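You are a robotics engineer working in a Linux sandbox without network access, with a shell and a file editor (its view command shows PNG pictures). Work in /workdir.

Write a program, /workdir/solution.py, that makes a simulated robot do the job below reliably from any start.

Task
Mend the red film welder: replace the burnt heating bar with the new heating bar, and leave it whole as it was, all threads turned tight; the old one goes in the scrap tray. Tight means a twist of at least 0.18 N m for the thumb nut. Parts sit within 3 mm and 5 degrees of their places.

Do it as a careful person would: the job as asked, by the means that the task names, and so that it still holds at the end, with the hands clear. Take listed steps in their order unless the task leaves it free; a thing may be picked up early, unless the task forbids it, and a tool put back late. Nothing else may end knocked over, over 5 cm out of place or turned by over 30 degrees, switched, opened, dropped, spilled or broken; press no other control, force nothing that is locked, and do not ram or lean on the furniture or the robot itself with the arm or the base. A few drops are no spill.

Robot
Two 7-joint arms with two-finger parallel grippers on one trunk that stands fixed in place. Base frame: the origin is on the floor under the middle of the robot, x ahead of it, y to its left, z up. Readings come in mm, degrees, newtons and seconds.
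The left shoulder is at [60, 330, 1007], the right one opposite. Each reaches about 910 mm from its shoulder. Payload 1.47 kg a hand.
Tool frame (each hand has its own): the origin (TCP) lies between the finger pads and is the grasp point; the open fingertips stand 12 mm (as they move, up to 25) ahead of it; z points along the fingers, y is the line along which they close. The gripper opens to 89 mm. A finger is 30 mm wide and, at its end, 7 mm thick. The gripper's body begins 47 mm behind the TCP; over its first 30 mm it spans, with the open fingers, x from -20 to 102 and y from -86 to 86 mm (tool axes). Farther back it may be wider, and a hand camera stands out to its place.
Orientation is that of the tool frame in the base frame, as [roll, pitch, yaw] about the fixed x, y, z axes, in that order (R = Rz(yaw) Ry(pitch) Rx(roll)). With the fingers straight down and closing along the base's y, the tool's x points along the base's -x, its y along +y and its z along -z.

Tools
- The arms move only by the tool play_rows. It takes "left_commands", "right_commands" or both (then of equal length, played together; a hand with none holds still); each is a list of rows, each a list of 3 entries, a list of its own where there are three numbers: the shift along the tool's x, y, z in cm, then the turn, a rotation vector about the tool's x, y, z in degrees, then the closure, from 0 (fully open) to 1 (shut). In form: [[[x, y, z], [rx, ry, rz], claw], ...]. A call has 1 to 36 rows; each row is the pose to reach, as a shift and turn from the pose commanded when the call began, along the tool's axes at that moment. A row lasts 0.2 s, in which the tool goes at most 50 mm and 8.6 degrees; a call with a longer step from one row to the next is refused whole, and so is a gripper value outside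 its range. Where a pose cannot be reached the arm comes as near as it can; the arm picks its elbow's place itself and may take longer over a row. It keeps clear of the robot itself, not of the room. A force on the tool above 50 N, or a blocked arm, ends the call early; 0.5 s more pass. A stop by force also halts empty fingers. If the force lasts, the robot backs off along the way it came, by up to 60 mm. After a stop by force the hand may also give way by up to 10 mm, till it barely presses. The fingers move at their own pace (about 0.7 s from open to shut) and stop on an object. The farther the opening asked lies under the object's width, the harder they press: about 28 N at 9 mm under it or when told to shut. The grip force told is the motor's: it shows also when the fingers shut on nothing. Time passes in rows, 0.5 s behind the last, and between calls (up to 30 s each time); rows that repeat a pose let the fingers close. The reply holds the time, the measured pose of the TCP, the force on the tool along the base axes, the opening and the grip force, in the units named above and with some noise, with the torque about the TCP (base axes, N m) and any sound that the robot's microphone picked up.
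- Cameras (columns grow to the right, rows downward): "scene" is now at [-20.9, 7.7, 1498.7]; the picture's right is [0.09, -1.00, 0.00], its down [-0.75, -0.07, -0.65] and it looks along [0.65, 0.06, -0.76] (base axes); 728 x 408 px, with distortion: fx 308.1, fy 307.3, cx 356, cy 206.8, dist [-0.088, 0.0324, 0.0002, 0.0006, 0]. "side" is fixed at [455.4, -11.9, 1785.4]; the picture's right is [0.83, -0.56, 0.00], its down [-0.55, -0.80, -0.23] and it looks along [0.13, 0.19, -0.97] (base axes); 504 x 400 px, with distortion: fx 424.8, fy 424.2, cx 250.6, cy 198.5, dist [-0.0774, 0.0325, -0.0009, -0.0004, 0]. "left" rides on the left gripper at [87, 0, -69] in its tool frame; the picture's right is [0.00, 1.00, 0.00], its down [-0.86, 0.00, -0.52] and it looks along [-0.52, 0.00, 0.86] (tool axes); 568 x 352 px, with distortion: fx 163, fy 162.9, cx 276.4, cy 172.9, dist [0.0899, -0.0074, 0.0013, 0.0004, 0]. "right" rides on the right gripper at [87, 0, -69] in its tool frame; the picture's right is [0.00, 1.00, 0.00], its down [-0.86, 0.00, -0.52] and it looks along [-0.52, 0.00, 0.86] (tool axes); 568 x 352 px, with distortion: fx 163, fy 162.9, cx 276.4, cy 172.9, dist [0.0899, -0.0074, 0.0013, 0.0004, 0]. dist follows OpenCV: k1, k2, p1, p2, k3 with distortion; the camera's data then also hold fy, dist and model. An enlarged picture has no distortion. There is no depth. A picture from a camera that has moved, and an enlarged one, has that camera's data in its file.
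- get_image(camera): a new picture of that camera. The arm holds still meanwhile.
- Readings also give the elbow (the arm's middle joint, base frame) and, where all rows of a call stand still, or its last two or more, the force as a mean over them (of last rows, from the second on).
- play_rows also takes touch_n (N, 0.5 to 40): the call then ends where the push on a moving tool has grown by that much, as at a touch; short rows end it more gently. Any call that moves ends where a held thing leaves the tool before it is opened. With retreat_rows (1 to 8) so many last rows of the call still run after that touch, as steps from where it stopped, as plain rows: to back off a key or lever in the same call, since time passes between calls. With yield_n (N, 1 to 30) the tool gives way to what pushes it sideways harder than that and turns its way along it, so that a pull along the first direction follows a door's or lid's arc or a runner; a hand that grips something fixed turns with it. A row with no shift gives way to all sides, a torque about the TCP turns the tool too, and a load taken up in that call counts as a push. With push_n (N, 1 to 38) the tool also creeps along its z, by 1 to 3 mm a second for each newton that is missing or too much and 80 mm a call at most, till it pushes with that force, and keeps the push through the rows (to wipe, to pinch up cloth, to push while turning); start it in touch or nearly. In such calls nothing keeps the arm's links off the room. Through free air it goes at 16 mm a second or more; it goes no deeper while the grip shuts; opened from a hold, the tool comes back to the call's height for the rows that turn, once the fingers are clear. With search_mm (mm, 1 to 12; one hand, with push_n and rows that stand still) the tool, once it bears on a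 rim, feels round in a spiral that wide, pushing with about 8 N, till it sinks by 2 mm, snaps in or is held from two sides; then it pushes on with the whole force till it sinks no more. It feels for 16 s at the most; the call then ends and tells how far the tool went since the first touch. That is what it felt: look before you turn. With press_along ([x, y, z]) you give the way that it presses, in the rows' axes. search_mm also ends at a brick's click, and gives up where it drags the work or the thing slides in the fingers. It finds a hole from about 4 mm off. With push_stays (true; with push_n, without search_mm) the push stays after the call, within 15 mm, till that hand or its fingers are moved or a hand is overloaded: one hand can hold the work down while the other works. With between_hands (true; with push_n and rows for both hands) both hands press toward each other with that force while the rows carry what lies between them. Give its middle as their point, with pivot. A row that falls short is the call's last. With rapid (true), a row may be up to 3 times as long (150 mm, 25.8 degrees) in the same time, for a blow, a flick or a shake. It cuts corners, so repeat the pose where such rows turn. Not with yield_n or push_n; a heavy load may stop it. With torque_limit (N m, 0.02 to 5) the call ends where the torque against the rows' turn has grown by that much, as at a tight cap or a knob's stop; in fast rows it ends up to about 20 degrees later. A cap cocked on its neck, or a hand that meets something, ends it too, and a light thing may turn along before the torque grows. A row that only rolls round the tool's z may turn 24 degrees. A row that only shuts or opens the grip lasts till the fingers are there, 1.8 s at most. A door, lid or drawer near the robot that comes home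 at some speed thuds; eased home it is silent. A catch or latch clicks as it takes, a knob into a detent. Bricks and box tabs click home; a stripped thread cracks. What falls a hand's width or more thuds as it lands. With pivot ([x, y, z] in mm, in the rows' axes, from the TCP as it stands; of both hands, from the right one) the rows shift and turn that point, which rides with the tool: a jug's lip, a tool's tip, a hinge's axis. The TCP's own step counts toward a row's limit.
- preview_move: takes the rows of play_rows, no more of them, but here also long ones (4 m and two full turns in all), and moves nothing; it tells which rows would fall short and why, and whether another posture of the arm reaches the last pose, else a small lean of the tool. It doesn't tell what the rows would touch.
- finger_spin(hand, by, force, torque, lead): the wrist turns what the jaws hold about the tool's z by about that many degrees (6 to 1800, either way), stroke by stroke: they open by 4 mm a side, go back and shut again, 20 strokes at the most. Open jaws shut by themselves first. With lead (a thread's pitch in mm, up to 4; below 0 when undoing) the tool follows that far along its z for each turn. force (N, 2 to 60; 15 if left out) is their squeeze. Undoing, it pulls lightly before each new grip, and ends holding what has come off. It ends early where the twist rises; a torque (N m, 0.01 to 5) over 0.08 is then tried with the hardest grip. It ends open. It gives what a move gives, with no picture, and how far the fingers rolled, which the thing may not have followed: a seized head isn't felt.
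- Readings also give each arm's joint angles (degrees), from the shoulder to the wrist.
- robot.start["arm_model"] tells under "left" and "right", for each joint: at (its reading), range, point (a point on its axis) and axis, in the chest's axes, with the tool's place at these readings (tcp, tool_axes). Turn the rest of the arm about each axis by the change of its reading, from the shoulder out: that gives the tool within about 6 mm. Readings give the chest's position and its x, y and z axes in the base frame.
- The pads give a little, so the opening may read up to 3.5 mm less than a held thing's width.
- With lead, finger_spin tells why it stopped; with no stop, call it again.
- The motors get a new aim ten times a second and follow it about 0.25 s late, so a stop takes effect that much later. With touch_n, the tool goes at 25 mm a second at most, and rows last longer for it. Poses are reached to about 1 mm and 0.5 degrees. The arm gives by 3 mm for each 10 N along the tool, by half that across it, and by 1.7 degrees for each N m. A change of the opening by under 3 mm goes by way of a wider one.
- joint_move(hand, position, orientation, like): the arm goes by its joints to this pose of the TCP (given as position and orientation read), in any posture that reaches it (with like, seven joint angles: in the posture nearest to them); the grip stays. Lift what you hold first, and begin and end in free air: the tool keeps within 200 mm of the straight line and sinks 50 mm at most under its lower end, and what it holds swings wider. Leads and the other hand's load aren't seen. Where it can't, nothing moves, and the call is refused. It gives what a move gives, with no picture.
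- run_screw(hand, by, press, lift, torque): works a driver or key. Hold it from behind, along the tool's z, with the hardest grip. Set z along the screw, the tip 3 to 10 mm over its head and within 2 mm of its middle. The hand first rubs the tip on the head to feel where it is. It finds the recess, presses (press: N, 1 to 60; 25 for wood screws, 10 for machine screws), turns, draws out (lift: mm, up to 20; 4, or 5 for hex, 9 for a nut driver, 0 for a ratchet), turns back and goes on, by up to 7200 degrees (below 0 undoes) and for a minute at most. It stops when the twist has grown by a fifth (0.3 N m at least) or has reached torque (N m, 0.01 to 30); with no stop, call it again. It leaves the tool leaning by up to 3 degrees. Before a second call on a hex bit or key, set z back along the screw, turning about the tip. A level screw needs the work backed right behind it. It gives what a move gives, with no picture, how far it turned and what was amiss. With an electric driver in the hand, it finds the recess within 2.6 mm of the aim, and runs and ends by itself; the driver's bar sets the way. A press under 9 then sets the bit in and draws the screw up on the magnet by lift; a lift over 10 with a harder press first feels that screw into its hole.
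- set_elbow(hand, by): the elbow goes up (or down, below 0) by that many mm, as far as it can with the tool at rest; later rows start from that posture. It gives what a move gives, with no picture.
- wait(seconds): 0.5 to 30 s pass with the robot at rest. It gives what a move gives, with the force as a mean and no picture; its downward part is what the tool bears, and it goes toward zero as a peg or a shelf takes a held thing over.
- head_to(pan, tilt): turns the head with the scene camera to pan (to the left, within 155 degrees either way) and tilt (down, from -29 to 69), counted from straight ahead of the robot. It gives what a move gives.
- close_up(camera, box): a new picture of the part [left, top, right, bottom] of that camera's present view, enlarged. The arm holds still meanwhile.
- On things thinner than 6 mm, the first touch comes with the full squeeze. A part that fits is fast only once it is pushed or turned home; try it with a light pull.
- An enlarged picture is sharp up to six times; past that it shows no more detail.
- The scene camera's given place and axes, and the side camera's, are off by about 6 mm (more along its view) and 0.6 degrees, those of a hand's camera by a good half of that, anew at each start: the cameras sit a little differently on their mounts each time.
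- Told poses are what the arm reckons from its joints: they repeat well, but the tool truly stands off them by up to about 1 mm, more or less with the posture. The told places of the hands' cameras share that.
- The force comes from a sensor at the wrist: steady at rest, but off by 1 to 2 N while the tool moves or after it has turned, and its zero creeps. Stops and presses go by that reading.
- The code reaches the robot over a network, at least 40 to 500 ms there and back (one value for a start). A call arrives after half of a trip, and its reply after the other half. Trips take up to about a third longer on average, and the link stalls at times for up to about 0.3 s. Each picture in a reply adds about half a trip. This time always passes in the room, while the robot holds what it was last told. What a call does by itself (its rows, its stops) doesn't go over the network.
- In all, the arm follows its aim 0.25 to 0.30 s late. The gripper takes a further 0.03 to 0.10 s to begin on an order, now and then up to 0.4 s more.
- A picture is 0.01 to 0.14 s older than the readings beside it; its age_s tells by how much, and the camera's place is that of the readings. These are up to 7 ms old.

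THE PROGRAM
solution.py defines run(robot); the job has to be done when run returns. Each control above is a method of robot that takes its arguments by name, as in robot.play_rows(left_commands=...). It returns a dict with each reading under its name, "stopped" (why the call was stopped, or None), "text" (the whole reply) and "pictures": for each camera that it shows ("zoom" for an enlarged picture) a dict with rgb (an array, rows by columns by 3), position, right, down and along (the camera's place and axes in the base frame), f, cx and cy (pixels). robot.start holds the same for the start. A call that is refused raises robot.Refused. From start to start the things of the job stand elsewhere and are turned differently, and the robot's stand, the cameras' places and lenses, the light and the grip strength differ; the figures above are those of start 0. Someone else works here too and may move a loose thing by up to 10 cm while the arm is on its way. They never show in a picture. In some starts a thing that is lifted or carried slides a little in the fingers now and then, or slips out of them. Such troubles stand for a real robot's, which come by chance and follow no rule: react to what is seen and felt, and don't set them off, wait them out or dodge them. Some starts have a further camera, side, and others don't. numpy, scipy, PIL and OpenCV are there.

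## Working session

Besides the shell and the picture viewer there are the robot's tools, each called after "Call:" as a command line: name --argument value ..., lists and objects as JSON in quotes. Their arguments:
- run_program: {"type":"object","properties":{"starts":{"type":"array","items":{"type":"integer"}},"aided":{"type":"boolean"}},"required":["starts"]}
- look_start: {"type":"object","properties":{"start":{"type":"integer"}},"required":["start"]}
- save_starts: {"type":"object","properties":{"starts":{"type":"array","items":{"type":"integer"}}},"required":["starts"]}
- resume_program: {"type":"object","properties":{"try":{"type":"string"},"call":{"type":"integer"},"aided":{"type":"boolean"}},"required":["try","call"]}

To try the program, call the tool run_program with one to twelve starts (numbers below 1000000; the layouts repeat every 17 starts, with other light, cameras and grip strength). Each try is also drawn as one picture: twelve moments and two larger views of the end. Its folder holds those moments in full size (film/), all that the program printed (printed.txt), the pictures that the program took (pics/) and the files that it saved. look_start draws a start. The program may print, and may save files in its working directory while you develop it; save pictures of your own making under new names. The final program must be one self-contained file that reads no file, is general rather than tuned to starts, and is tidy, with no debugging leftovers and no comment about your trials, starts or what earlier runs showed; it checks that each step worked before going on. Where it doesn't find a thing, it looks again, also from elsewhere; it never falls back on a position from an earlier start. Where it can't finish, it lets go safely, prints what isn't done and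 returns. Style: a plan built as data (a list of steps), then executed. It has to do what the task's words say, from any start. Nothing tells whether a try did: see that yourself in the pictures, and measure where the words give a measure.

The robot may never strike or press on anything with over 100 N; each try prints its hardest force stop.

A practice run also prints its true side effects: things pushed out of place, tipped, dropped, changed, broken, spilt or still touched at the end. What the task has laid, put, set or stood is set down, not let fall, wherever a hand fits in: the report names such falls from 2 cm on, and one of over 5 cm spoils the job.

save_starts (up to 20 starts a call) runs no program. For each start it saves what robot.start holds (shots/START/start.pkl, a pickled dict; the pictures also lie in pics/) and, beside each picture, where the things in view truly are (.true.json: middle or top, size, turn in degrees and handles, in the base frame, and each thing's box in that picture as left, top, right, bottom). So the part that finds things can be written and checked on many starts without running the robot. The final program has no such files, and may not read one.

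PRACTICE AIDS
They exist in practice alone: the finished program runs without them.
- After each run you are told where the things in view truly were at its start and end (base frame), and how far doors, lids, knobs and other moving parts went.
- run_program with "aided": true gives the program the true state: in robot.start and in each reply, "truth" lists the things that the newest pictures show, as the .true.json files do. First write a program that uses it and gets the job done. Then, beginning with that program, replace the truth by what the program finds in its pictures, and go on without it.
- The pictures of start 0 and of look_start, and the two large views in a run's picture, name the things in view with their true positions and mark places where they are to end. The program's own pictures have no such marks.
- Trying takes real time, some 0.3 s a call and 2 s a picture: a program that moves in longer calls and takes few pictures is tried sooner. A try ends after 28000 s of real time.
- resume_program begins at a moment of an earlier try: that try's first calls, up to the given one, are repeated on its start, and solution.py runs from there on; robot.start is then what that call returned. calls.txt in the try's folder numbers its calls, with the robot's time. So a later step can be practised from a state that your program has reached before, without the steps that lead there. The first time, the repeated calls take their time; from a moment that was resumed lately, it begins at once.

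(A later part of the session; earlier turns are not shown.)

```bash
cd /workdir && cat dev/p4_bench.py
```

```text
# ---------------------------------------------------------------- the bench, and where the hands can work on it

HOVER = 40.0
TRAVEL_HEIGHT = 866.0
NUT_GAP = 37.0
RELAY_COST, RELAY_SPOTS = 30.0, 16
HALF_GRIP, HANDOVER_RUN = 4.6, 50.0


@dataclass
class Carry:
    """A planned grasp with the place it leads to; in a relay that is a place from which the part is taken anew."""
    cost: float
    hand: Hand = None
    hold: Fit = None
    target: Fit = None
    relay: bool = False


@dataclass
class Handover:
    """The giver brings a part to a pose; the taker grips it from the opposite face."""
    cost: float
    giver: Hand = None
    give: Fit = None
    pose: np.ndarray = None
    taker: Hand = None
    take: Fit = None


@dataclass
class Strokes:
    """How a nut is turned: by which hand, with what lean, and between which headings."""
    cost: float
    hand: Hand
    lean: float
    low: float
    high: float


class Bench:
    """What is known of the things on the bench."""

    def __init__(self):
        self.board = self.welder = self.tray = self.rails = None
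        self.inner_nut = Part('thumb nut at the hinge', (28, 28, 14), NUT_MARK, (1, 0, -1), np.array([-HOLE_X, 0, 814]))
        self.outer_nut = Part('outer thumb nut', (28, 28, 14), NUT_MARK, (1, 0, -1), np.array([HOLE_X, 0, 814]))
        self.cover = Part('bar cover', (224, 26, 8), COVER_MARK, (-1, 0, 1), np.array([0, 0, 800]), 60.0)
        self.old_bar = Part('burnt heating bar', (214, 18, 8), BAR_MARK, (-1, 0, 0), np.array([0, 0, 792]))
        self.new_bar = Part('new heating bar', (214, 18, 8), BAR_MARK, (0, 0, 1), np.array([0, 0, 792]), 82.0, 'lost')
        self.nuts = [self.inner_nut, self.outer_nut]
        self.parts = self.nuts + [self.cover, self.old_bar, self.new_bar]
        self.kept = {}

    def seat(self, part):
        """Where a part comes to rest on the studs; for a nut that is where the thread begins."""
        return Fit(self.welder.place(part.seat + UP * THREAD_TRAVEL * part.is_nut), self.welder.axes)

    def off_studs(self, part, fit):
        """How far a part's holes are beside their studs."""
        studs = [hole.on(self.seat(part)).position for hole in part.holes]
        return max(min(flat_distance(hole.on(fit).position, stud) for stud in studs) for hole in part.holes)

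    def put(self, part, fit):
        """Note where a part lies, now that no hand has it."""
        seat, flat = self.seat(part).position, level(fit.position, fit.yaw, self.floor_under(part, fit) + part.size[2])
        seated = self.off_studs(part, fit) < 3 and part.seat[2] - 3 < fit.position[2] < seat[2] + 3
        if seated and fit.tilt < 12 and not part.inverted:
            part.lies, part.askew = 'welder', False
            part.fit = level(seat, fit.yaw, np.clip(fit.position[2], part.seat[2], seat[2]))
            return
        part.lies, part.askew = 'bench', np.abs(part.box.on(fit).corners(0.8) - part.box.on(flat).corners(0.8)).max() > 2.5
        part.fit = fit if part.askew else flat

    def floor_at(self, part, places):
        """The height of the highest thing, other than a part itself, that lies under some places."""
        return max(box.top for box in self.solids(part)
                   if box.top < STUD_TOP and box.distance(FLAT * places + UP * box.centre[2]).min() < 5)

    def floor_under(self, part, fit):
        return self.floor_at(part, part.balls(fit)[:, :3])

    def inside_board(self, places):
        return (BOARD.half[:2] - np.abs(self.board.local(places)[..., :2])).min(axis=-1)

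    def is_aside(self, part):
        """Whether a part lies flat and free on the board or the rails."""
        if part.lies != 'bench' or part.askew or part.bottom > RAIL_TOP + 2:
            return False
        balls, boxes = part.balls(part.fit), [box for box in self.boxes(part) if box.top > part.bottom + 2]
        room = np.min([box.distance(balls[:, :3]) for box in boxes + [TRAY.on(self.tray)]], axis=0) - balls[:, 3]
        return room.min() > 8 and self.inside_board(balls[:, :3]).min() > 0

    def is_in_tray(self, part):
        corners = part.box.on(part.fit).corners()
        return part.lies == 'bench' and TRAY.on(self.tray).distance(corners).max() < 2

    def set_welder(self, welder):
        for part in self.parts:
            if part.lies == 'welder':
                part.fit = (part.fit.within(self.welder) if part.fit else Fit(part.seat, np.eye(3))).on(welder)
        self.welder = welder

    def stud_mark(self, nut):
        """What shows on top of a nut's stud, and where in the welder's frame."""
        outward = bearing(nut.seat)
        if nut.lies == 'welder':
            return NUT_MARK, level(nut.seat, outward, nut.fit.position[2])
        on_bar = 'welder' in (self.old_bar.lies, self.new_bar.lies)
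        mark = STUD_IN_COVER if self.cover.lies == 'welder' else STUD_IN_BAR if on_bar else STUD_IN_BED
        return mark, level(nut.seat, outward, STUD_TOP)

    def solids(self, without=None):
        """All that stands and lies about, but for the studs."""
        boxes = [TABLE, SLAB.on(self.board)]
        boxes += [box.on(self.welder) for box in (WELDER_BASE, WELDER_HINGE, WELDER_ARM, ARM_PAD, ARM_HANDLE)]
        boxes += [box.on(self.tray) for box in TRAY_SHELL] + [box.on(self.rails) for box in RAILS if self.rails]
        return boxes + [part.box.on(part.fit) for part in self.parts if part is not without and part.lies in ('bench', 'welder')]

    def boxes(self, without=None, stack=True):
        """What the hands must not run into."""
        return self.solids(without) + [box.on(self.welder) for box in STUDS + [STACK_WITH_NUTS] * stack]

    def strain(self, hand, part, holds, fits, gap):
        """The poses for the holds with the part at the fits, and a cost for each: endless where it can't be used."""
        poses = hand.poses_for(holds, fits)
        above, high = raised(poses, HOVER), poses.copy()
        high[:, 2] = np.maximum(above[:, 2], TRAVEL_HEIGHT)
        reach = np.minimum(hand.spare_reach(poses), hand.spare_reach(high))
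        room, usable = np.zeros(len(poses)), (reach > 4) & (np.abs(poses[:, 4:]).max(axis=1) < 45)
        corners = hand.corners(poses[usable], gap)
        usable[usable] = np.min([box.distance(corners) for box in self.solids(part)], axis=(0, 2)) > -2.5
        under_tips = np.array([[hold.local(UP * TIP)[0], 0, -part.size[2]] for hold in holds])
        floors = np.round([fit.position[2] for fit in fits] + np.sum([fit.axes[2] for fit in fits] * under_tips, axis=1))
        for floor in set(floors[usable]):
            these = usable & (floors == floor)
            boxes = [box for box in self.boxes(part, stack=bool(floor < BED_TOP - 6)) if box.top > floor + 2]
            room[these] = np.min([hand.clearance(at[these], boxes, gap, NO_LOAD) for at in (poses, above, high)], axis=0)
        cost = np.maximum(0, 20 - reach) + 2 * np.maximum(0, 25 - room) + 0.2 * np.abs(poses[:, 4:]).sum(axis=1)
        cost += 0.03 * np.abs(poses[:, 3] - hand.azimuth(poses))
        return poses, np.where(room > 4, cost, np.inf)

    def choose(self, hand, part, hold, options):
        """The cheapest of some options (fit, cost), as (cost, pose, fit)."""
        if not options:
            return np.inf, None, None
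        fits, costs = zip(*[(Fit(fit.position, fit.axes @ turn), cost) for fit, cost in options for turn in part.turns])
        poses, strains = self.strain(hand, part, [hold], fits, part.size[1] + 12)
        best = np.argmin(strains + costs)
        return strains[best] + costs[best], poses[best], fits[best]

    def grasps(self, part, hands, source):
        """The ways to take a part from the source, as carries without a target, the cheapest first."""
        costs, holds = zip(*part.holds(source))
        grasps = []
        for hand in hands:
            strains = np.min([self.strain(hand, part, holds, [Fit(source.position, source.axes @ turn)], part.size[1] + 12)[1]
                              for turn in part.turns], axis=0)
            grasps += [Carry(cost + 15 * (not hand.calibrated), hand, hold)
                       for cost, hold in zip(strains + costs, holds) if np.isfinite(cost)]
        return sorted(grasps, key=lambda grasp: grasp.cost)

    def seat_options(self, part):
        """A part goes back with its ends as they lie; turned end for end only where it must."""
        seat = self.seat(part)
        return [(seat, 0.0), (seat.moved([0, 0, 0, 0, 0, 180]), 150.0)]

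    def tray_options(self, part):
        """Places in the tray. With the hand rolled, its lower finger meets the floor before the bar does."""
        tops = {roll: TRAY_FLOOR + part.size[2] + 0.36 * abs(roll) for roll in range(-32, 33, 8)}
        return [(part.rolled(level(self.tray.place([x, y, 0]), self.tray.yaw + turn, top), roll),
                 0.5 * abs(x) + 0.5 * abs(y) + abs(roll))
                for turn in (0, 180) for x in (0, -7, 7) for y in (0, -9, 9, -18, 18) for roll, top in tops.items()]

    def free_options(self, part, hands, count=100):
        """Free places on the board or across the rails that all these hands may reach, the best first."""
        along = self.welder.yaw + wrap(self.board.yaw - self.welder.yaw, 180)
        step = 20 if part.is_nut else 15
        grid = self.board.place([(x, y, BOARD_TOP) for x in range(-420, 421, step) for y in range(-150, 151, step)])
        layers = [(grid, yaw) for yaw in ([along] if part.is_nut else along + np.arange(-90, 90, 15))]
        if self.rails and not part.is_nut:
            grid = self.rails.place([(x, y, RAIL_TOP) for x in range(-50, 51, 10) for y in range(-30, 31, 10)])
            layers.append((grid, along + wrap(self.rails.yaw + 90 - along, 180)))
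        boxes = self.boxes(part) + [TRAY.on(self.tray)]
        kept = [other.box.on(fit) for other, fit in self.kept.items() if part in self.parts[:3] and other is not part]
        options = []
        for grid, yaw in layers:
            balls = part.balls(level((0, 0), yaw, part.size[2]))
            spots = grid[:, None] + balls[:, :3]
            near = [self.inside_board(spots) + 5] + [box.distance(spots) for box in boxes if box.top > grid[0, 2] + 1]
            room = (np.min(near, axis=0) - balls[:, 3]).min(axis=1)
            far = np.max([np.linalg.norm((grid - hand.shoulder)[:, :2], axis=1) for hand in hands], axis=0)
            cost = (0.08 * np.linalg.norm((grid - self.welder.position)[:, :2], axis=1) + 2 * np.maximum(0, 40 - room)
                    + 0.7 * np.maximum(0, far - 670) + 0.2 * abs(yaw - along))
            cost += 0.8 * np.maximum(0, 110 - UNDER_ARM.on(self.welder).distance(grid))
            for box in kept:
                cost += 6 * np.maximum(0, 35 - (box.distance(spots) - balls[:, 3]).min(axis=1))
            options += [(cost[k], grid[k], yaw) for k in np.flatnonzero((room > 12) & (far < 820))]
        options.sort(key=lambda option: option[0])
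        return [(level(place, yaw + turn, place[2] + part.size[2]), cost + 0.3 * turn)
                for cost, place, yaw in options[:count] for turn in ((0,) if part.is_nut else (0, 180))]

    def parking_options(self, part, hands):
        return [option for hand in hands for option in self.free_options(part, [hand], 250 if part.is_nut else 80)]

    def plan_carry(self, part, grasps, targets, limit=np.inf):
        """The cheapest way, below a limit, to take a part with one of the grasps to one of the targets."""
        best, least = Carry(limit), min((cost for _, cost in targets), default=np.inf)
        for grasp in grasps:
            if grasp.cost + least >= best.cost:
                break
            cost, _, target = self.choose(grasp.hand, part, grasp.hold, targets)
            if grasp.cost + cost < best.cost:
                best = Carry(grasp.cost + cost, grasp.hand, grasp.hold, target)
        return best

    def plan_fetch(self, part, hands, targets):
        """The first carry of a part toward a target.

        Where that is easier, the part is first set down between the hands and then taken anew.
        """
        grasps = self.grasps(part, hands, part.fit)
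        best = self.plan_carry(part, grasps, targets)
        if not grasps or best.cost < RELAY_COST + 30:
            return best
        spots = self.free_options(part, hands, 30) + [spot for hand in hands for spot in self.free_options(part, [hand], 3)]
        for spot, cost in sorted(spots, key=lambda option: option[1])[:RELAY_SPOTS]:
            first = self.plan_carry(part, grasps, [(spot, cost + RELAY_COST)], best.cost)
            if first.hand:
                second = self.plan_carry(part, self.grasps(part, hands, spot), targets, best.cost - first.cost)
                if second.hand:
                    best = Carry(first.cost + second.cost, first.hand, first.hold, spot, relay=True)
        return best

    def keep_room(self, hands):
        """Keep places for the long parts that are still to be moved, so that others are not laid there."""
        self.kept = {}
        for bar, targets in ((self.new_bar, self.seat_options), (self.old_bar, self.tray_options)):
            carry = self.plan_fetch(bar, hands, targets(bar))
            if carry.relay:
                self.kept[bar] = carry.target
        cover = self.cover
        carry = self.plan_carry(cover, self.grasps(cover, hands, cover.fit), self.parking_options(cover, hands))
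        if carry.hand:
            self.kept[cover] = carry.target

    def plan_strokes(self, nut, hands):
        """The best way to turn a nut on its stud."""
        plans = []
        for hand, lean in itertools.product(hands, (0, 8, 14, 20, 26, 32, 38)):
            place = self.welder.place(nut.seat)
            headings = hand.azimuth(place) + np.arange(-135, 136, 5)
            fits = [level(place, heading - 15, place[2]) for heading in headings]
            poses, strains = self.strain(hand, nut, [nut.hold(15, 0, lean)], fits, NUT_GAP)
            runs, count = ndimage.label(np.isfinite(strains) & (hand.spare_reach(raised(poses, 6)) > 12))
            for run in (headings[runs == k + 1] for k in range(count)):
                if np.ptp(run) >= 90:
                    cost = 7000 / (np.ptp(run) - 30) + 40 * (lean > 0) + 2 * lean + 45 * (not hand.calibrated)
                    plans.append(Strokes(cost, hand, lean, run[0], run[-1]))
        if not plans:
            raise Trouble(f'no hand can turn the {nut.name}')
        return min(plans, key=lambda plan: plan.cost)

    def slides(self, part, hands):
        """The shifts that nothing bars and that leave a part supported, first those to more room and easier reach.

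        A part that stands on edge is best tipped over onto its underside.
        """
        balls, middle = part.balls(part.fit), part.fit.place(part.box.centre)
        boxes = [box for box in self.boxes(part, stack=False) if box.top > part.bottom + 2]
        tipping = FLAT * part.fit.axes[:, 2] * (1 if part.inverted else -1) * (part.fit.tilt > 70)

        def gaps(shift):
            return np.array([(box.distance(balls[:, :3] + shift) - balls[:, 3]).min() for box in boxes])

        rated = []
        for angle, length in itertools.product(range(0, 360, 20), (22, 45)):
            shift = length * unit(angle)
            free = all(np.all(gaps(share * shift) > np.minimum(gaps(0), 0) - 2) for share in (0.25, 0.5, 0.75, 1))
            if free and self.floor_at(part, middle + shift) > self.floor_at(part, middle) - 12:
                far = min(flat_distance(hand.shoulder, middle + shift) for hand in hands)
                rated.append((max(0, 25 - gaps(shift).min()) + max(0, 30 - self.inside_board(middle + shift))
                              + 0.3 * max(0, far - 650) + 0.1 * length - 40 * tipping @ unit(angle), shift))
        return [shift for _, shift in sorted(rated, key=lambda pair: pair[0])]

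    def plan_nudge(self, part, hands):
        """Which hand presses its shut fingers on a part, at what pose, and the shift that it then makes."""
        slope, along = math.radians(part.fit.tilt), part.fit.axes[:, 0]
        top = part.fit.place(part.box.centre) + UP * (part.size[1] * math.sin(slope) + part.size[2] * math.cos(slope)) / 2
        ways = [(abs(aside) + abs(tip) + lean, pose_with([tip, 0, TIP], top + aside * along, part.fit.yaw + turn, lean))
                for aside in ((0,) if part.is_nut else (0, -40, 40, -80, 80)) for turn in range(0, 360, 30)
                for tip, lean in ((0, 0), (-11, 0), (11, 0), (-14, 25))]
        boxes = [box for box in self.boxes(part, stack=False) if box.top > top[2] - 1]
        for shift, hand in itertools.product(self.slides(part, hands), hands):
            costs, poses = map(np.array, zip(*ways))
            poses = pose_from(poses[:, :3], axes_of(poses), hand.azimuth(poses))
            for change in (UP * HOVER, 0 * shift, shift / 2, shift, shift + UP * HOVER):
                at = poses + np.append(change, np.zeros(3))
                room = hand.clearance(at, boxes, 0.0, NO_LOAD)
                costs = np.where((room > 3) & (hand.spare_reach(at) > 6), costs + np.maximum(0, 12 - room), np.inf)
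            if np.isfinite(costs.min()):
                return hand, poses[np.argmin(costs + 0.03 * np.abs(poses[:, 3] - hand.azimuth(poses)))], shift
        raise Trouble(f'the {part.name} is out of reach')

    def plan_handover(self, part, hands):
        """How to take an inverted part and pass it on, the hands level and tip to tip, so that it is turned over."""
        if part.is_nut:
            gives = [part.hold(15, 0, 0, COLLAR_HEIGHT + HALF_GRIP)]
            takes = [part.hold(turn, 0, 0, HALF_GRIP) for turn in (75, 255)]
        else:
            gives = [part.hold(0, -20, 0), part.hold(180, 20, 0)]
            takes = [part.hold(0, 20, 0), part.hold(180, -20, 0)]
        places = [spot.position for spot, _ in self.free_options(part, hands, 400)[::23]]
        boxes, best = self.boxes(part), Handover(np.inf)
        for (giver, taker), give, take in itertools.product(itertools.permutations(hands), gives, takes):
            to_take = np.array([pose_with([0, 0, TIP], FLAT * place + UP * height, heading, lean, -90.0 * taker.side)
                                for place in places for height in (880, 930) for heading in (0, -25, 25)
                                for lean in ((-45, 45) if part.is_nut else (0,))])
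            to_give = giver.poses_for([give], [part.flipped(take.on(frame_of(pose))) for pose in to_take])
            costs = self.choose(giver, part, give, [(part.fit, 0.0)])[0] + 0.3 * to_take[:, 2] + 0.2 * np.abs(to_take[:, 3])
            for hand, poses, load in ((giver, to_give, part.balls(give)), (taker, to_take, NO_LOAD)):
                for at in (poses, backed(poses, HANDOVER_RUN)):
                    room = np.minimum(hand.clearance(at, boxes, 60.0, load), hand.spare_reach(at))
                    costs = np.where((room > 15) & (np.abs(at[:, 3]) < 60), costs + np.maximum(0, 50 - room), np.inf)
            costs += 0.1 * np.abs(to_take[:, 1])
            if costs.min() < best.cost:
                best = Handover(costs.min(), giver, give, to_give[costs.argmin()], taker, take)
        return best

    def viewpoint(self, hand, points, wish, gap, room=12.0):
        """The pose nearest to the wished one from which the hand's camera sees the points."""
        shifts = (0, -20, 20, -40, 40, -70, 70, -110, 110, -160, 160)
        changes = np.array(list(itertools.product(shifts, shifts, (0, 25, 60, 110), (0, -20, 20, -45, 45), (0, 15))), float)
        costs = np.linalg.norm(changes * [1, 1, 1.3, 1.2, 2.5], axis=1)
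        poses = wish + np.column_stack([changes[:, :3] @ yaw_matrix(wish[3]).T, changes[:, 3:], np.zeros(len(changes))])
        boxes = self.boxes()
        for batch in np.array_split(poses[np.argsort(costs, kind='stable')], 12):
            batch = batch[(hand.spare_reach(batch) > 5) & hand.sees(batch, points, gap)]
            if len(batch):
                batch = batch[hand.clearance(batch, boxes, gap) > room]
            if len(batch):
                return batch[0]
        raise NoView(f'the {hand.name} hand cannot get a view')
```

```bash
cd /workdir && sed -n 1,400p dev/p5_job.py
```

```text
# ---------------------------------------------------------------- the work

SURE = 0.6
ATTEMPTS = 6
THREAD_TURN = THREAD_TRAVEL * 360 / PITCH
SNUG_TWIST, TIGHT_TWIST, AIMED_TWIST, HARDEST_TWIST = 0.16, 0.18, 0.26, 0.55
HEAD_TURNS = [(0, 0), (25, 0), (-25, 0), (0, -12), (55, 0), (-55, 0), (100, 0), (-100, 0)]
CALIBRATION_LOOKS = [(-110, (0, 0, 55)), (-60, (85, 50, 75)), (0, (0, 0, 55)), (0, (60, -70, 120)),
                     (60, (90, -30, 65)), (110, (0, 0, 55))]


def found(fit):
    return fit.support > SURE and fit.seen > 0.7


class Job:
    """The steps of the repair and the skills they are made of."""

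    def __init__(self, robot):
        self.robot, self.bench = robot, Bench()
        self.hands = [Hand(robot, 'left'), Hand(robot, 'right')]
        self.scene_welder, self.empty_places = None, []

    # Moving.

    def check_move(self, hand, stopped=None):
        part = hand.held
        if part and hand.gap < part.size[1] - 6:
            part.fit, part.lies, hand.held = hand.hold.on(hand.frame), 'lost', None
            raise Trouble(f'the {part.name} slipped out of the fingers')
        if stopped:
            raise Trouble(f'the {hand.name} hand was stopped: {stopped}')

    def shift(self, hand, *waypoints, **options):
        """A move that nothing should stop."""
        self.check_move(hand, hand.move(*waypoints, **options))

    def feel(self, hand, pose, step, force=3.0):
        """A move that ends at a touch. Tells whether there was one."""
        stopped = hand.move(pose, step=step, touch_n=force)
        self.check_move(hand)
        return bool(stopped)

    def go(self, hand, pose, gap=None):
        """Through free air to a pose, with the other hand out of the way."""
        for other in self.hands:
            if other is not hand:
                self.park(other)
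        self.travel(hand, pose, gap)

    def park(self, hand):
        if flat_distance(hand.aim, hand.rest) > 30:
            self.travel(hand, hand.rest, None)

    def travel(self, hand, pose, gap):
        gap = hand.opening if gap is None or hand.held else gap
        way = hand.route(pose, self.bench.boxes(), TRAVEL_HEIGHT, max(gap, hand.gap))
        pace = dict(step=32.0) if hand.held else dict(step=65.0, turn=16.0, rapid=True)
        self.check_move(hand, hand.glide(*way, gap=gap, **pace))

    def go_to_see(self, hand, points, wish, gap):
        gap = hand.gap if hand.held else gap
        self.go(hand, self.bench.viewpoint(hand, points, wish, gap, 10 if hand.calibrated else 18), gap)

    def hands_for(self, place):
        """The hands, the nearer one first."""
        return sorted(self.hands, key=lambda hand: flat_distance(hand.shoulder, place) + 60 * (not hand.calibrated))

    # Finding things from afar.

    def draw_back(self):
        """Bring both hands in toward the robot, clear of the bench and of the head camera's view."""
        for hand in self.hands:
            near = at_height(hand.aim, max(hand.aim[2], hand.rest[2]))
            near[0] = min(near[0], hand.rest[0])
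            self.shift(hand, near, hand.rest, gap=FULL_GAP, step=65.0, turn=16.0, rapid=True)

    def scene_picture(self):
        return View(self.robot.get_image(camera='scene')['pictures']['scene'])

    def scene_close_up(self, whole, points):
        return View(self.robot.close_up(camera='scene', box=whole.box_round(points))['pictures']['zoom'])

    def find_furniture(self):
        """Find welder, board and tray with the head camera, turning it until they are seen. Returns the picture."""
        bench, (pan, tilt) = self.bench, self.hands[0].reply['head pan, tilt']
        for aside, down in HEAD_TURNS:
            if aside or down:
                self.robot.head_to(pan=float(np.clip(pan + aside, -150, 150)), tilt=tilt + down)
            whole = self.scene_picture()
            welder = find_welder(whole, whole.position + unit(bearing(whole.axes[:, 2])) * 700, 650)
            if welder.support < 0.45 or welder.seen < 0.9:
                continue
            around = block(1000, 460, BOARD_TOP, 900).on(find_board(whole, welder.position))
            view = self.scene_close_up(whole, around.corners())
            welder, board = find_welder(view, welder.position, 60, welder.yaw), find_board(view, welder.position)
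            tray = find_tray(view, board.position, 450)
            if min(welder.support, board.support, tray.support) > 0.45:
                bench.set_welder(welder)
                bench.board, bench.tray, self.scene_welder = board, tray, welder
                return view
        raise Trouble('welder, board and tray are not all to be seen')

    def leave_out_known(self, view, part):
        """Hide the welder's arm and the parts that could be taken for this one."""
        bench = self.bench
        for box in [WELDER_ARM.on(bench.welder)] + [other.box.on(other.fit) for other in bench.parts if other is not part
                                                    and other.lies != 'lost' and other.is_nut == part.is_nut]:
            view.hide(box.corners())
        return view

    def scene_guesses(self, part, floor):
        """Places where the head camera sees something like the part, the best first."""
        bench, top, whole = self.bench, floor + part.size[2], self.scene_picture()
        view = self.leave_out_known(self.scene_close_up(whole, BOARD.on(bench.board).corners()), part)
        view.keep(BOARD.on(bench.board).corners(0.98) + UP * (top - BOARD_TOP))
        view.hide(TRAY.on(bench.tray).corners(1.05))
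        view.hide(WELDER_BASE.on(bench.welder).corners())
        fits = []
        for rough in search_part(view, part, bench.board.position, 440, top)[:2]:
            close = self.scene_close_up(whole, block(380, 380, floor, top).on(level(rough.position, 0)).corners())
            fits += search_part(self.leave_out_known(close, part), part, rough.position, 70, top)[:1]
        return sorted(fits, key=lambda fit: -fit.support)

    # Finding things closely, with a hand's camera.

    @staticmethod
    def sight(hand, mark, guess, within):
        edges = guess.place(mark.edges(guess.local(hand.eye.on(hand.frame).position)).points)
        view = hand.look(np.vstack([edges + (within + 2) * unit(angle) for angle in range(0, 360, 90)]))
        return view, mark.find(view, guess, within)

    def look_from_above(self, hand, points, height=190.0, beyond=0.0):
        place = points.mean(axis=0)
        wish, gap = pose_with([65 - beyond, 0, height], place, hand.azimuth(place)), hand.gap if hand.held else FULL_GAP
        self.go(hand, self.bench.viewpoint(hand, points, wish, gap, 35), gap)
        return hand.look()

    def sight_welder(self, hand, nuts, guess, within, freedom):
        """Take the welder's place from close-ups of these nuts' studs. Tells whether they showed and agreed."""
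        bench, sightings, fits = self.bench, [], []
        for mark, at in map(bench.stud_mark, nuts):
            view, fit = self.sight(hand, mark, at.on(guess), within)
            if not found(fit):
                return False
            sightings, fits = sightings + [(at.position, view, fit.position)], fits + [fit]
        welder, miss = fit_sightings(sightings, guess, freedom)
        if miss > 0.8:
            return False
        bench.set_welder(level(welder.position, welder.yaw))
        for nut, fit in zip(nuts, fits):
            if nut.lies == 'welder':
                nut.fit = Fit(nut.fit.position, fit.axes)
        return True

    def refind_welder(self, hand):
        """Find the welder from high above. Its colour only gives hints: a place counts where both studs show."""
        known = self.bench.welder
        for height, beyond in ((150, 20), (200, 70), (230, -30)):
            view = self.look_from_above(hand, known.place([(x, 0, BED_TOP) for x in (-130, 119)]), height, beyond)
            hint = find_welder(view, known.position, 150, known.yaw)
            for guess in [known] + [hint.moved([along, 0, 0, 0, 0, 0]) for along in (0, 40, -40, 80)]:
                if self.sight_welder(hand, self.bench.nuts, guess, 25, np.array([20, 20, 3, 0, 0, 5])):
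                    return
        raise Trouble('the welder is not where it was')

    def locate_welder(self, hand, nuts, wish):
        """Find the welder closely, by the tops of these nuts' studs, from about the wished pose."""
        bench = self.bench
        freedom = np.array([20, 20, 1, 0, 0, 5] if len(nuts) > 1 else [20, 20, 0, 0, 0, 0])
        for within in (5, 14, 14):
            before = bench.welder
            rims = [mark.rim(at.on(before).position, 5) for mark, at in map(bench.stud_mark, nuts)]
            self.go_to_see(hand, np.vstack(rims), wish, 60.0)
            if self.sight_welder(hand, nuts, before, within, freedom):
                return
            if within > 5:
                self.refind_welder(hand)
                wish = np.append(bench.welder.place(before.local(wish[:3])), wish[3:])
        raise Trouble('the studs cannot be made out')

    def measure_lying(self, hand, part, within):
        """A part's place from close-ups of its holes, or None."""
        sights = [self.sight(hand, part.mark, hole.on(part.fit), within) for hole in part.holes]
        if not all(found(fit) for _, fit in sights):
            return None
        if part.is_nut:
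            return sights[0][1]
        sightings = [(hole.position, view, seen.position) for hole, (view, seen) in zip(part.holes, sights)]
        rough = fit_sightings(sightings, part.fit, np.array([15, 15, 0.3, 0, 0, 10]))[0]
        fit = fit_outline([view for view, _ in sights], part.outline, rough, np.array([2, 2, 0.3, 0, 0, 2]), (0.8, 0.5))
        return fit if fit.support > SURE else None

    def measure_held(self, hand):
        """See how the part now lies in the fingers. It slides down most easily, and one picture shows depth poorly."""
        part = hand.held
        views = [hand.look(block(60, 50, -10, 0).on(hole.on(hand.hold.on(hand.frame))).corners(), at_load=True)
                 for hole in part.holes]
        guess = hand.hold.on(hand.frame)
        spread = np.array([2, 2, 3, 3, 3, 10] if part.is_nut else [4, 0.3, 2.5, 8, 2.5, 0.2])
        steps = np.random.default_rng(0).normal(size=(2000, 6)) * spread
        rough = search_poses(views, part.wire, *stirred(guess.position, guess.axes, steps))
        seen = best_of(polish(views, part.wire, fit) for fit in rough)
        sightings = [(hole.position, view, hole.on(seen).position) for hole, view in zip(part.holes, views)
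                     if view.shows(view.project(hole.on(seen).position[None]))[0]]
        if seen.support > SURE and sightings:
            leaning = Rotation.align_vectors(seen.axes[:, 2], guess.axes[:, 2])[0]
            if leaning.magnitude() > math.radians(6 if part.is_nut else 2):
                guess = Fit(guess.position, leaning.as_matrix() @ guess.axes)
            freedom = np.array([0.8, 0.8, 3, 0, 0, 0] if part.is_nut else [0.8, 0.8, 3, 0, 2, 0.5])
            hand.hold = fit_sightings(sightings, guess, freedom)[0].within(hand.frame)

    def measure_in_space(self, hand, part, guess):
        """From three sides: the place of a part that may lie at any height and tilt, or None."""
        bench, views = self.bench, []
        around = block(part.size[0] + 60, part.size[1] + 50, -20, 20).on(guess)
        for spot in ([20, -60, 105], [85, 0, 105], [20, 60, 105]):
            self.go_to_see(hand, part.rims(guess, 12), pose_with(spot, guess.position, hand.azimuth(guess.position)), FULL_GAP)
            views.append(hand.look(around.corners()))
            views[-1].hide(WELDER_ARM.on(bench.welder).corners())
        below = part.balls(guess)[:, :3] * FLAT
        solids = [box for box in bench.solids(part) if box.distance(below + UP * box.top).min() < 50]
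        floors = [box.top for box in solids if TABLE_TOP < box.top < STUD_TOP] + [bench.floor_under(part, guess)] * 3
        return find_fallen(views, part, guess, solids, floors + [STUD_TOP] * (bench.off_studs(part, guess) < 30))

    def measure_anew(self, hand, part, guess):
        """Note how a part lies about a place. Tells whether it is there."""
        fit = self.measure_in_space(hand, part, guess)
        if fit:
            part.inverted = fit.tilt > 90
            fit = part.flipped(fit) if part.inverted else fit
            self.bench.put(part, fit.moved([0, 0, 0, 0, 0, 180 * (abs(wrap(fit.yaw - part.fit.yaw)) > 90)]))
        return bool(fit)

    def guesses(self, part):
        """Places where a part may be: near its last place or below it, then anywhere on the board."""
        bench, last = self.bench, part.fit
        below = level(last.position, last.yaw, bench.floor_under(part, last) + part.size[2])
        board = [bench.board.place([x, 0, 0]) for x in (-330, -110, 110, 330)]
        if bench.off_studs(part, below) < 10:
            yield below
        for place in [last.position] + sorted(board, key=lambda place: flat_distance(place, last.position)):
            view = self.look_from_above(self.hands_for(place)[0], (FLAT * place + UP * TRAY_RIM)[None], 200, 30)
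            self.leave_out_known(view, part)
            fits = [fit for floor in (BOARD_TOP + 2, TRAY_RIM, BED_TOP + 6)
                    for fit in search_part(view, part, place, 200, floor + part.size[2]) if fit.support > 0.3]
            fresh = (fit for fit in sorted(fits, key=lambda fit: -fit.support) if not self.was_empty(fit))
            yield from (level(fit.position, fit.yaw, fit.position[2]) for fit in itertools.islice(fresh, 3))
            if place is last.position and not self.was_empty(below):
                yield below

    def was_empty(self, guess):
        return any(flat_distance(guess.position, other.position) < 12 and abs(wrap(guess.yaw - other.yaw, 180)) < 30
                   for other in self.empty_places[-40:])

    def refind(self, part):
        part.lies = 'lost'
        for guess in self.guesses(part):
            for hand in self.hands_for(guess.position):
                with contextlib.suppress(NoView):
                    if self.measure_anew(hand, part, guess):
                        return self.empty_places.clear()
                    break
            self.empty_places.append(guess)
        raise Trouble(f'the {part.name} is not to be seen')

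    def whereabouts(self, part):
        if part.lies == 'lost':
            self.refind(part)
        return part.lies

    def locate_part(self, hand, part, wish, within=12):
        """Find a loose part from about the wished pose. Tells whether it lies where it was thought to."""
        if part.is_plain:
            self.go_to_see(hand, part.rims(part.fit, within - 9), wish, 60.0)
            fit = self.measure_lying(hand, part, within)
            if fit:
                part.fit = fit
                return True
        elif self.measure_anew(hand, part, part.fit):
            return True
        self.refind(part)
        return False

    def calibrate(self, hand, part):
        """Learn how a hand's camera sits, by looking from all round at the welder's studs or at a flat part's holes."""
        bench = self.bench
        if not part.is_plain:
            part = min((other for other in bench.parts if other.is_plain and other.lies in ('bench', 'welder')),
                       key=lambda other: flat_distance(other.fit.position, hand.shoulder))
        if part.lies == 'welder':
            self.refind_welder(hand)
            marks, frame = [bench.stud_mark(nut) for nut in bench.nuts], bench.welder
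        else:
            wish = pose_with([45, 0, 90], part.fit.position, hand.azimuth(part.fit.position))
            if not self.locate_part(hand, part, wish, 20):
                return
            marks, frame = [(part.mark, hole) for hole in part.holes], part.fit
        main, at = min(marks, key=lambda pair: flat_distance(pair[1].on(frame).position, hand.shoulder))
        sightings, misses = [], []
        for turn, spot in sorted(CALIBRATION_LOOKS, key=lambda look: look[0] * hand.side):
            place = at.on(frame).position
            self.go_to_see(hand, main.rim(place, 8), pose_with(spot, place, hand.azimuth(place) + turn), 70.0)
            for mark, hole in marks:
                if hand.sees(hand.pose[None], mark.rim(hole.on(frame).position, 3), hand.gap)[0]:
                    view, fit = self.sight(hand, mark, hole.on(frame), 8 if len(sightings) > 4 else 20)
                    sightings += [(hole.position, view, fit.position)] * found(fit)
            if sightings:
                hand.camera_fix, frame, misses = solve_camera(sightings, frame)
        good = sum(miss < 0.5 for miss in misses)
        if good < 5 or good < len(misses) - 2:
            hand.camera_fix = np.zeros(6)
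            raise Trouble(f'the pictures of the {hand.name} camera do not agree')
        hand.calibrated = True
        if part.lies == 'welder':
            self.correct_survey(frame)
        else:
            part.fit = frame

    def correct_survey(self, welder):
        """The head camera is off by about the same for all that it saw."""
        bench, seen = self.bench, self.scene_welder
        bench.set_welder(welder)
        if seen and flat_distance(welder.position, seen.position) < 40:
            for fit in filter(None, (bench.board, bench.tray, bench.rails, bench.new_bar.fit)):
                fit.position = fit.position + FLAT * (welder.position - seen.position)
        self.scene_welder = None

    # Taking and setting down.

    def take(self, hand, part, pose, gap):
        """Go down round a part and shut the fingers on it."""
        self.go(hand, raised(pose, HOVER), gap)
        if self.feel(hand, pose, 5, 6.0) and hand.pose[2] > pose[2] + 2:
            self.shift(hand, raised(pose, HOVER))
            raise Trouble(f'the fingers met something beside the {part.name}')
        hand.settle(at_height(pose, max(pose[2], hand.aim[2])), 0.9)
        hand.set_gap(0)
        if abs(hand.gap - part.size[1] + 1) > 3.5:
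            hand.set_gap(gap)
            self.shift(hand, raised(pose, HOVER))
            raise Trouble(f'the fingers did not get the {part.name}')

    def pick(self, hand, part, hold):
        """Lift a part. Tells False where the grasp has to be planned anew."""
        bench = self.bench
        if not hand.calibrated:
            self.calibrate(hand, part)
            return False
        wish = raised(bench.choose(hand, part, hold, [(part.fit, 0.0)])[1], HOVER)
        if part.lies == 'welder':
            self.locate_welder(hand, bench.nuts, wish)
        elif not self.locate_part(hand, part, wish) or part.lies == 'welder':
            return False
        cost, pose, _ = bench.choose(hand, part, hold, [(part.fit, 0.0)])
        if not np.isfinite(cost):
            return False
        self.take(hand, part, pose, part.size[1] + 16)
        self.lift(hand, part, hold)
        return True

    def lift(self, hand, part, hold):
        hand.held, hand.hold, part.lies = part, hold, 'hand'
        top = raised(hand.aim, HOVER)
        self.shift(hand, raised(top, -8), step=4)
        self.shift(hand, top)

    def lower(self, hand, pose):
        """Lower a held part to about the pose, until it bears. Tells how far above the pose that was."""
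        if not self.feel(hand, raised(pose, 4), 5, 5.0) and not self.feel(hand, raised(pose, -3), 0.8):
            self.feel(hand, raised(pose, -14), 1.2)
        return hand.pose[2] - pose[2]

    def release(self, hand, fit):
        """Let go of the held part, which stays at the fit."""
        part, hand.held = hand.held, None
        self.bench.put(part, fit)
        hand.set_gap(part.size[1] + 12)
        self.shift(hand, raised(hand.aim, HOVER), step=15)

    def set_down(self, hand, options):
        """Set the held part down at the best of some places."""
        bench, part = self.bench, hand.held
        for _ in range(4):
            cost, pose, target = bench.choose(hand, part, hand.hold, options)
            if not np.isfinite(cost):
                break
            self.go(hand, raised(pose, HOVER))
            self.measure_held(hand)
            pose = hand.poses_for([hand.hold], [target])[0]
            self.shift(hand, raised(pose, HOVER - 10))
            if self.lower(hand, pose) < 6:
                fit = hand.hold.on(hand.frame)
                return self.release(hand, level(fit.position, fit.yaw, bench.floor_under(part, fit) + part.size[2]))
            options = [option for option in options if flat_distance(option[0].position, target.position) > 30]
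            self.shift(hand, raised(pose, HOVER))
        raise Trouble(f'there is nowhere to set the {part.name} down')
```

```bash
cd /workdir && sed -n 400,760p dev/p5_job.py
```

```text
    def holder(self, part):
        return next((hand for hand in self.hands if hand.held is part), None)

    def nudge(self, part):
        """Slide or topple a part that cannot be gripped as it lies, with the tips of the shut fingers."""
        hand, pose, shift = self.bench.plan_nudge(part, self.hands)
        self.go(hand, raised(pose, HOVER), 0.0)
        if self.feel(hand, raised(pose, -8), 4.0):
            hand.press(between(hand.aim, hand.aim + np.append(shift, np.zeros(3)), 4, 8))
            part.fit = Fit(part.fit.position + shift, part.fit.axes)
        self.shift(hand, at_height(hand.aim, pose[2] + HOVER), step=10)
        if not self.measure_anew(hand, part, part.fit):
            self.refind(part)

    def fetch(self, part, targets):
        """Get a part into a hand that can take it to one of the places that targets() gives."""
        bench = self.bench
        for _ in range(8):
            if self.holder(part):
                return self.holder(part)
            carry = bench.plan_fetch(part, self.hands, targets())
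            if carry.hand:
                if self.pick(carry.hand, part, carry.hold) and carry.relay:
                    self.set_down(carry.hand, [(carry.target, 0.0)] + bench.free_options(part, self.hands, 30))
            elif part.lies == 'bench' and not bench.is_aside(part):
                self.nudge(part)
            else:
                raise Trouble(f'the {part.name} is out of reach')
        raise Trouble(f'the {part.name} could not be picked up')

    def lay_between_hands(self, part):
        def places():
            return self.bench.free_options(part, self.hands, 60)

        self.set_down(self.fetch(part, places), places())

    def pass_on(self, part, plan):
        """Hand a part over in the air. Fingers that shut on the giver's fingers, or on nothing, try at another depth."""
        giver, taker = plan.giver, plan.taker
        self.go(giver, plan.pose)
        pose, gap = taker.poses_for([plan.take], [part.flipped(giver.hold.on(giver.frame))])[0], part.size[1] + 16
        self.travel(taker, backed(pose, HANDOVER_RUN), gap)
        for _ in range(5):
            self.feel(taker, pose, 6, 5.0)
            self.check_move(giver, taker.set_gap(0))
            too_wide = taker.gap - giver.gap
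            if abs(too_wide) < 1.1:
                giver.held, taker.held, taker.hold, part.inverted = None, part, plan.take, False
                return
            taker.set_gap(gap)
            pose = backed(pose, math.copysign(1.2, too_wide))
        raise Trouble(f'the {taker.name} hand does not get hold of the {part.name}')

    def turn_over(self, part):
        """Bring an inverted part to lie the right way up."""
        bench = self.bench
        for _ in range(6):
            plan = bench.plan_handover(part, self.hands) if bench.is_aside(part) else Handover(np.inf)
            if not plan.giver:
                self.lay_between_hands(part)
            elif self.pick(plan.giver, part, plan.give):
                try:
                    self.pass_on(part, plan)
                finally:
                    self.part_hands()
                self.lay_between_hands(part)
            if not part.inverted:
                return
        raise Trouble(f'the {part.name} could not be turned over')

    def part_hands(self):
        """After a handover: take the empty hands away, each to its own side."""
        for hand in self.hands:
            if not hand.held and abs(hand.aim[5]) > 60:
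                hand.set_gap(NUT_GAP + 6)
                self.shift(hand, backed(hand.aim, HANDOVER_RUN), step=10)
                self.travel(hand, hand.rest, None)

    def slide_on(self, hand, pose):
        """Lower the held part over the studs to the pose; where it catches, feel for the holes. Tells whether it is on."""
        for searches_left in (2, 1, 0):
            self.feel(hand, at_height(hand.aim, pose[2] - 3), 1.0)
            if hand.pose[2] < pose[2] + (2.5 if hand.held.is_nut else 7.5):
                self.measure_held(hand)
                return self.bench.off_studs(hand.held, hand.hold.on(hand.frame)) < 2.5
            if searches_left:
                hand.press([hand.aim] * 2, search_mm=2.5)
        return False

    # The nuts.

    def turning_pose(self, nut, lean, heading, top):
        """The pose at which the fingers hold a nut on its stud, with its top at this height."""
        return pose_with(nut.hold(15, 0, lean).position, FLAT * self.bench.seat(nut).position + UP * top, heading, lean)

    def stroke(self, way, nut, by, pace, press=0.0, **options):
        """Turn the held nut about its stud, following the thread. Returns the angle turned and whether a twist ended it."""
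        hand, lean = way.hand, way.lean
        first, top = hand.aim[3], frame_of(hand.aim).place(nut.hold(15, 0, lean).position)[2]
        pace, turns = min(pace, 8.3) if lean else pace, [0.0]
        while turns[-1] < abs(by):
            left = abs(by) - turns[-1]
            turns.append(turns[-1] + min(pace, 5.0 * len(turns), left, max(5.0, 0.6 * left)))
        stopped = hand.play([self.turning_pose(nut, lean, first + turn, top - press + turn * PITCH / 360)
                             for turn in np.sign(by) * np.array(turns[1:])], **options)
        turned = hand.aim[3] - first
        height = np.clip(nut.fit.position[2] + turned * PITCH / 360, nut.seat[2], nut.seat[2] + THREAD_TRAVEL)
        nut.fit = level(nut.fit.position, nut.fit.yaw + turned, height)
        if stopped and 'torque' not in stopped:
            raise Trouble(f'turning the {nut.name} was stopped: {stopped}')
        return abs(turned), bool(stopped)

    def regrip(self, way, nut, heading):
        """Open, swing back round the nut to a heading, and shut again."""
        hand = way.hand
        headings = np.linspace(hand.aim[3], heading, 2 + int(abs(heading - hand.aim[3]) / (8.3 if way.lean else 23.5)))
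        poses = [self.turning_pose(nut, way.lean, at, nut.fit.position[2]) for at in headings[1:]]
        stopped = hand.play([hand.aim] + poses + [poses[-1]] * 2, [NUT_GAP] * (len(poses) + 2) + [0.0])
        if stopped or abs(hand.gap - nut.size[1] + 1) > 3.5:
            raise Trouble(f'the fingers lost the {nut.name}')

    @staticmethod
    def on_flats(nut, heading, sense):
        """The first heading from this one on, going in this sense, at which the fingers meet the nut's flats."""
        return heading + sense * ((sense * (nut.fit.yaw + 15 - heading)) % 30)

    def holds_fast(self, hand):
        """Pull lightly: a nut on its thread holds the hand back."""
        start, height = hand.aim.copy(), hand.pose[2]
        self.shift(hand, raised(start, 1.6), step=0.8, rest=2)
        fast = hand.pose[2] - height < 0.9
        if fast:
            self.shift(hand, start)
        return fast

    def grip_on_stud(self, nut, sense):
        """Take hold of a nut that sits on its stud, at the start of a stroke in this sense."""
        bench = self.bench
        way = bench.plan_strokes(nut, self.hands)
        if not way.hand.calibrated:
            self.calibrate(way.hand, nut)
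            way = bench.plan_strokes(nut, [way.hand])
        start, top = way.low if sense > 0 else way.high, nut.fit.position[2]
        self.locate_welder(way.hand, [nut], self.turning_pose(nut, way.lean, start + 15 * sense, top + HOVER))
        self.take(way.hand, nut, self.turning_pose(nut, way.lean, self.on_flats(nut, start, sense), top), 42.0)
        return way

    def unscrew(self, nut):
        way = self.grip_on_stud(nut, 1)
        first, total = way.hand.aim[3], (nut.fit.position[2] - nut.seat[2]) * 360 / PITCH
        while total < 2.5 * THREAD_TURN:
            total += self.stroke(way, nut, 30 * ((way.high - first) // 30), 23.5)[0]
            if total > THREAD_TURN + 40 and not self.holds_fast(way.hand):
                return self.lift(way.hand, nut, nut.hold(15, 0, way.lean))
            self.regrip(way, nut, first)
        raise Trouble(f'the {nut.name} does not come off')

    def nut_turned(self, hand, nut, since):
        """Open the fingers and see how far the nut has gone down from this heading."""
        hand.set_gap(NUT_GAP + 6)
        _, fit = self.sight(hand, NUT_MARK, nut.fit, 3)
        if fit.support > SURE:
            nut.fit = level(nut.fit.position, fit.yaw, nut.fit.position[2])
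        return wrap(since - nut.fit.yaw, 30)

    def tighten(self, way, nut):
        """Turn a nut against its seat in short strokes, until it stands up to their twist. Tells whether it does."""
        hand, twists = way.hand, []
        self.nut_turned(hand, nut, 0)
        for _ in range(7):
            before, idle = nut.fit.yaw, hand.twist
            self.regrip(way, nut, self.on_flats(nut, np.clip(hand.aim[3] + 15, way.low + 45, way.high), -1))
            self.stroke(way, nut, -9, 3.0, torque_limit=HARDEST_TWIST)
            twists.append(hand.twist - idle)
            if self.nut_turned(hand, nut, before) < 3 and twists[-1] > AIMED_TWIST:
                return True
            if len(twists) > 1 and max(twists[-2:]) < 0.1:
                return False
        return np.median(twists[-3:]) > TIGHT_TWIST

    def run_down(self, nut):
        """Turn a nut down its thread until it is tight, and let go."""
        way, total = self.grip_on_stud(nut, -1), 0.0
        hand = way.hand
        while total < 1.8 * THREAD_TURN:
            turned, snug = self.stroke(way, nut, -30 * ((hand.aim[3] - way.low) // 30), 12.0, 0.7 * (total < 900),
                                       torque_limit=SNUG_TWIST)
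            total += turned
            if snug and self.tighten(way, nut):
                hand.set_gap(NUT_GAP + 6)
                self.shift(hand, raised(hand.aim, HOVER), step=15)
                return hand
            self.regrip(way, nut, self.on_flats(nut, way.high, -1))
        raise Trouble(f'the {nut.name} does not get tight')

    # The steps.

    def survey(self):
        bench, bar = self.bench, self.bench.new_bar
        self.draw_back()
        view = self.find_furniture()
        guesses = self.scene_guesses(bar, RAIL_TOP)
        if guesses and guesses[0].support > 0.5:
            bench.put(bar, level(guesses[0].position, guesses[0].yaw, RAIL_TOP + bar.size[2]))
        else:
            bar.fit = level(bench.board.position, bench.board.yaw)
            self.refind(bar)
        bar.fit = level(bar.fit.position, bench.welder.yaw + wrap(bar.fit.yaw - bench.welder.yaw, 180), bar.fit.position[2])
        rails = find_rails(view, bar.fit)
        bench.rails = rails if rails.support > 0.15 else None

    def prepare(self):
        bench = self.bench
        self.calibrate(bench.plan_strokes(bench.outer_nut, self.hands).hand, bench.outer_nut)
        bench.keep_room(self.hands)

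    def lay_aside(self, part):
        bench = self.bench
        if self.whereabouts(part) == 'welder' and part.is_nut:
            self.unscrew(part)
        if not bench.is_aside(part):
            hand = self.fetch(part, lambda: bench.parking_options(part, self.hands))
            self.set_down(hand, bench.parking_options(part, [hand]))

    def locate_tray(self, hand):
        bench = self.bench
        for height in (130, 190, 160):
            view = self.look_from_above(hand, bench.tray.place([(x, 0, TRAY_RIM) for x in (-130, 130)]), height)
            tray = find_tray(view, bench.tray.position, 140)
            if tray.support > 0.6:
                bench.tray, moved = tray, flat_distance(tray.position, bench.tray.position)
                if moved < 20:
                    return
        raise Trouble('the scrap tray is not to be seen')

    def scrap(self, part):
        bench = self.bench
        if self.whereabouts(part) != 'bench' or not bench.is_in_tray(part):
            hand = self.fetch(part, lambda: bench.tray_options(part))
            self.locate_tray(hand)
            self.set_down(hand, bench.tray_options(part))
            self.locate_part(hand, part, raised(hand.aim, 30), 16)
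        if not bench.is_in_tray(part):
            raise Trouble(f'the {part.name} does not lie in the tray')

    def seat_pose(self, hand):
        part = hand.held
        cost, pose, _ = self.bench.choose(hand, part, hand.hold, self.bench.seat_options(part))
        if not np.isfinite(cost):
            self.lay_aside(part)
            raise Trouble(f'the {part.name} has to be taken hold of anew')
        return pose

    def fit_on_studs(self, part):
        bench = self.bench
        if self.whereabouts(part) == 'welder':
            return
        if part.inverted:
            self.turn_over(part)
        hand = self.fetch(part, lambda: bench.seat_options(part))
        if part.inverted:
            raise Trouble(f'the {part.name} is upside down')
        clear = STUD_TOP + part.size[2] - bench.seat(part).position[2]
        for _ in range(3):
            self.locate_welder(hand, [part] if part.is_nut else bench.nuts, raised(self.seat_pose(hand), clear + 18))
            self.measure_held(hand)
            pose = self.seat_pose(hand)
            self.go(hand, raised(pose, clear + 16))
            self.check_move(hand, hand.glide(raised(pose, clear + 3), step=6))
            hand.settle(raised(pose, clear + 3))
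            if self.slide_on(hand, pose):
                return self.release(hand, Fit(bench.seat(part).position, hand.hold.on(hand.frame).axes))
            self.shift(hand, at_height(hand.aim, pose[2] + clear + 18), step=5)
        self.lay_aside(part)
        raise Trouble(f'the {part.name} does not go over the studs')

    def screw_on(self, nut):
        self.fit_on_studs(nut)
        hand = self.run_down(nut)
        fit = self.measure_in_space(hand, nut, nut.fit)
        if fit and fit.position[2] > nut.seat[2] + 2.5:
            self.bench.put(nut, fit)
            self.unscrew(nut)
            raise Trouble(f'the {nut.name} jammed above its seat')

    def clear_hands(self):
        for hand in self.hands:
            self.park(hand)

    # After a trouble.

    def attempt(self, name, action, *arguments):
        """Tells whether the action went through."""
        try:
            action(*arguments)
        except (Trouble, self.robot.Refused) as trouble:
            print(f'{name}: {trouble}')
            return False
        return True

    def persist(self, name, action, *parts):
        """Do a step; it begins each time from where things then are. Tells whether it got done."""
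        for _ in range(ATTEMPTS):
            if self.attempt(name, action, *parts):
                return True
            self.attempt('back off', self.recover)
        return False

    def recover(self):
        """Bring the hands up out of the work."""
        for hand in self.hands:
            if not hand.held and hand.opening < NUT_GAP:
                hand.set_gap(NUT_GAP)
            if hand.aim[2] < TRAVEL_HEIGHT:
                self.shift(hand, at_height(hand.aim, TRAVEL_HEIGHT), step=8)

    def put_down_anyhow(self, hand):
        """Set down what a hand holds: at a free place, or else right where it is."""
        with contextlib.suppress(Trouble):
            self.set_down(hand, self.bench.parking_options(hand.held, [hand]))
        if hand.held:
            self.feel(hand, at_height(hand.aim, TABLE_TOP), 3.0, 4.0)
            self.release(hand, hand.hold.on(hand.frame))

    def give_up(self):
        for hand in self.hands:
            if hand.held:
                self.attempt('set down what is held', self.put_down_anyhow, hand)
        if self.bench.welder:
            self.attempt('take the hands clear', self.clear_hands)


def make_plan(job):
    """The steps in their order: (name, action, parts)."""
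    bench = job.bench
    return [
        ('look over the bench', job.survey, ()),
        ('look closely at the welder', job.prepare, ()),
        ('take off the outer thumb nut', job.lay_aside, (bench.outer_nut,)),
        ('take off the thumb nut at the hinge', job.lay_aside, (bench.inner_nut,)),
        ('take off the bar cover', job.lay_aside, (bench.cover,)),
        ('put the burnt heating bar in the scrap tray', job.scrap, (bench.old_bar,)),
        ('fit the new heating bar', job.fit_on_studs, (bench.new_bar,)),
        ('fit the bar cover', job.fit_on_studs, (bench.cover,)),
        ('screw on the thumb nut at the hinge', job.screw_on, (bench.inner_nut,)),
        ('screw on the outer thumb nut', job.screw_on, (bench.outer_nut,)),
        ('take the hands clear', job.clear_hands, ()),
    ]


def run(robot):
    job = Job(robot)
    plan = make_plan(job)
    for number, (name, action, parts) in enumerate(plan):
        if not job.persist(name, action, *parts):
            job.give_up()
            print('Not done: ' + '; '.join(name for name, _, _ in plan[number:]))
            return
    print('The welder is mended.')
```

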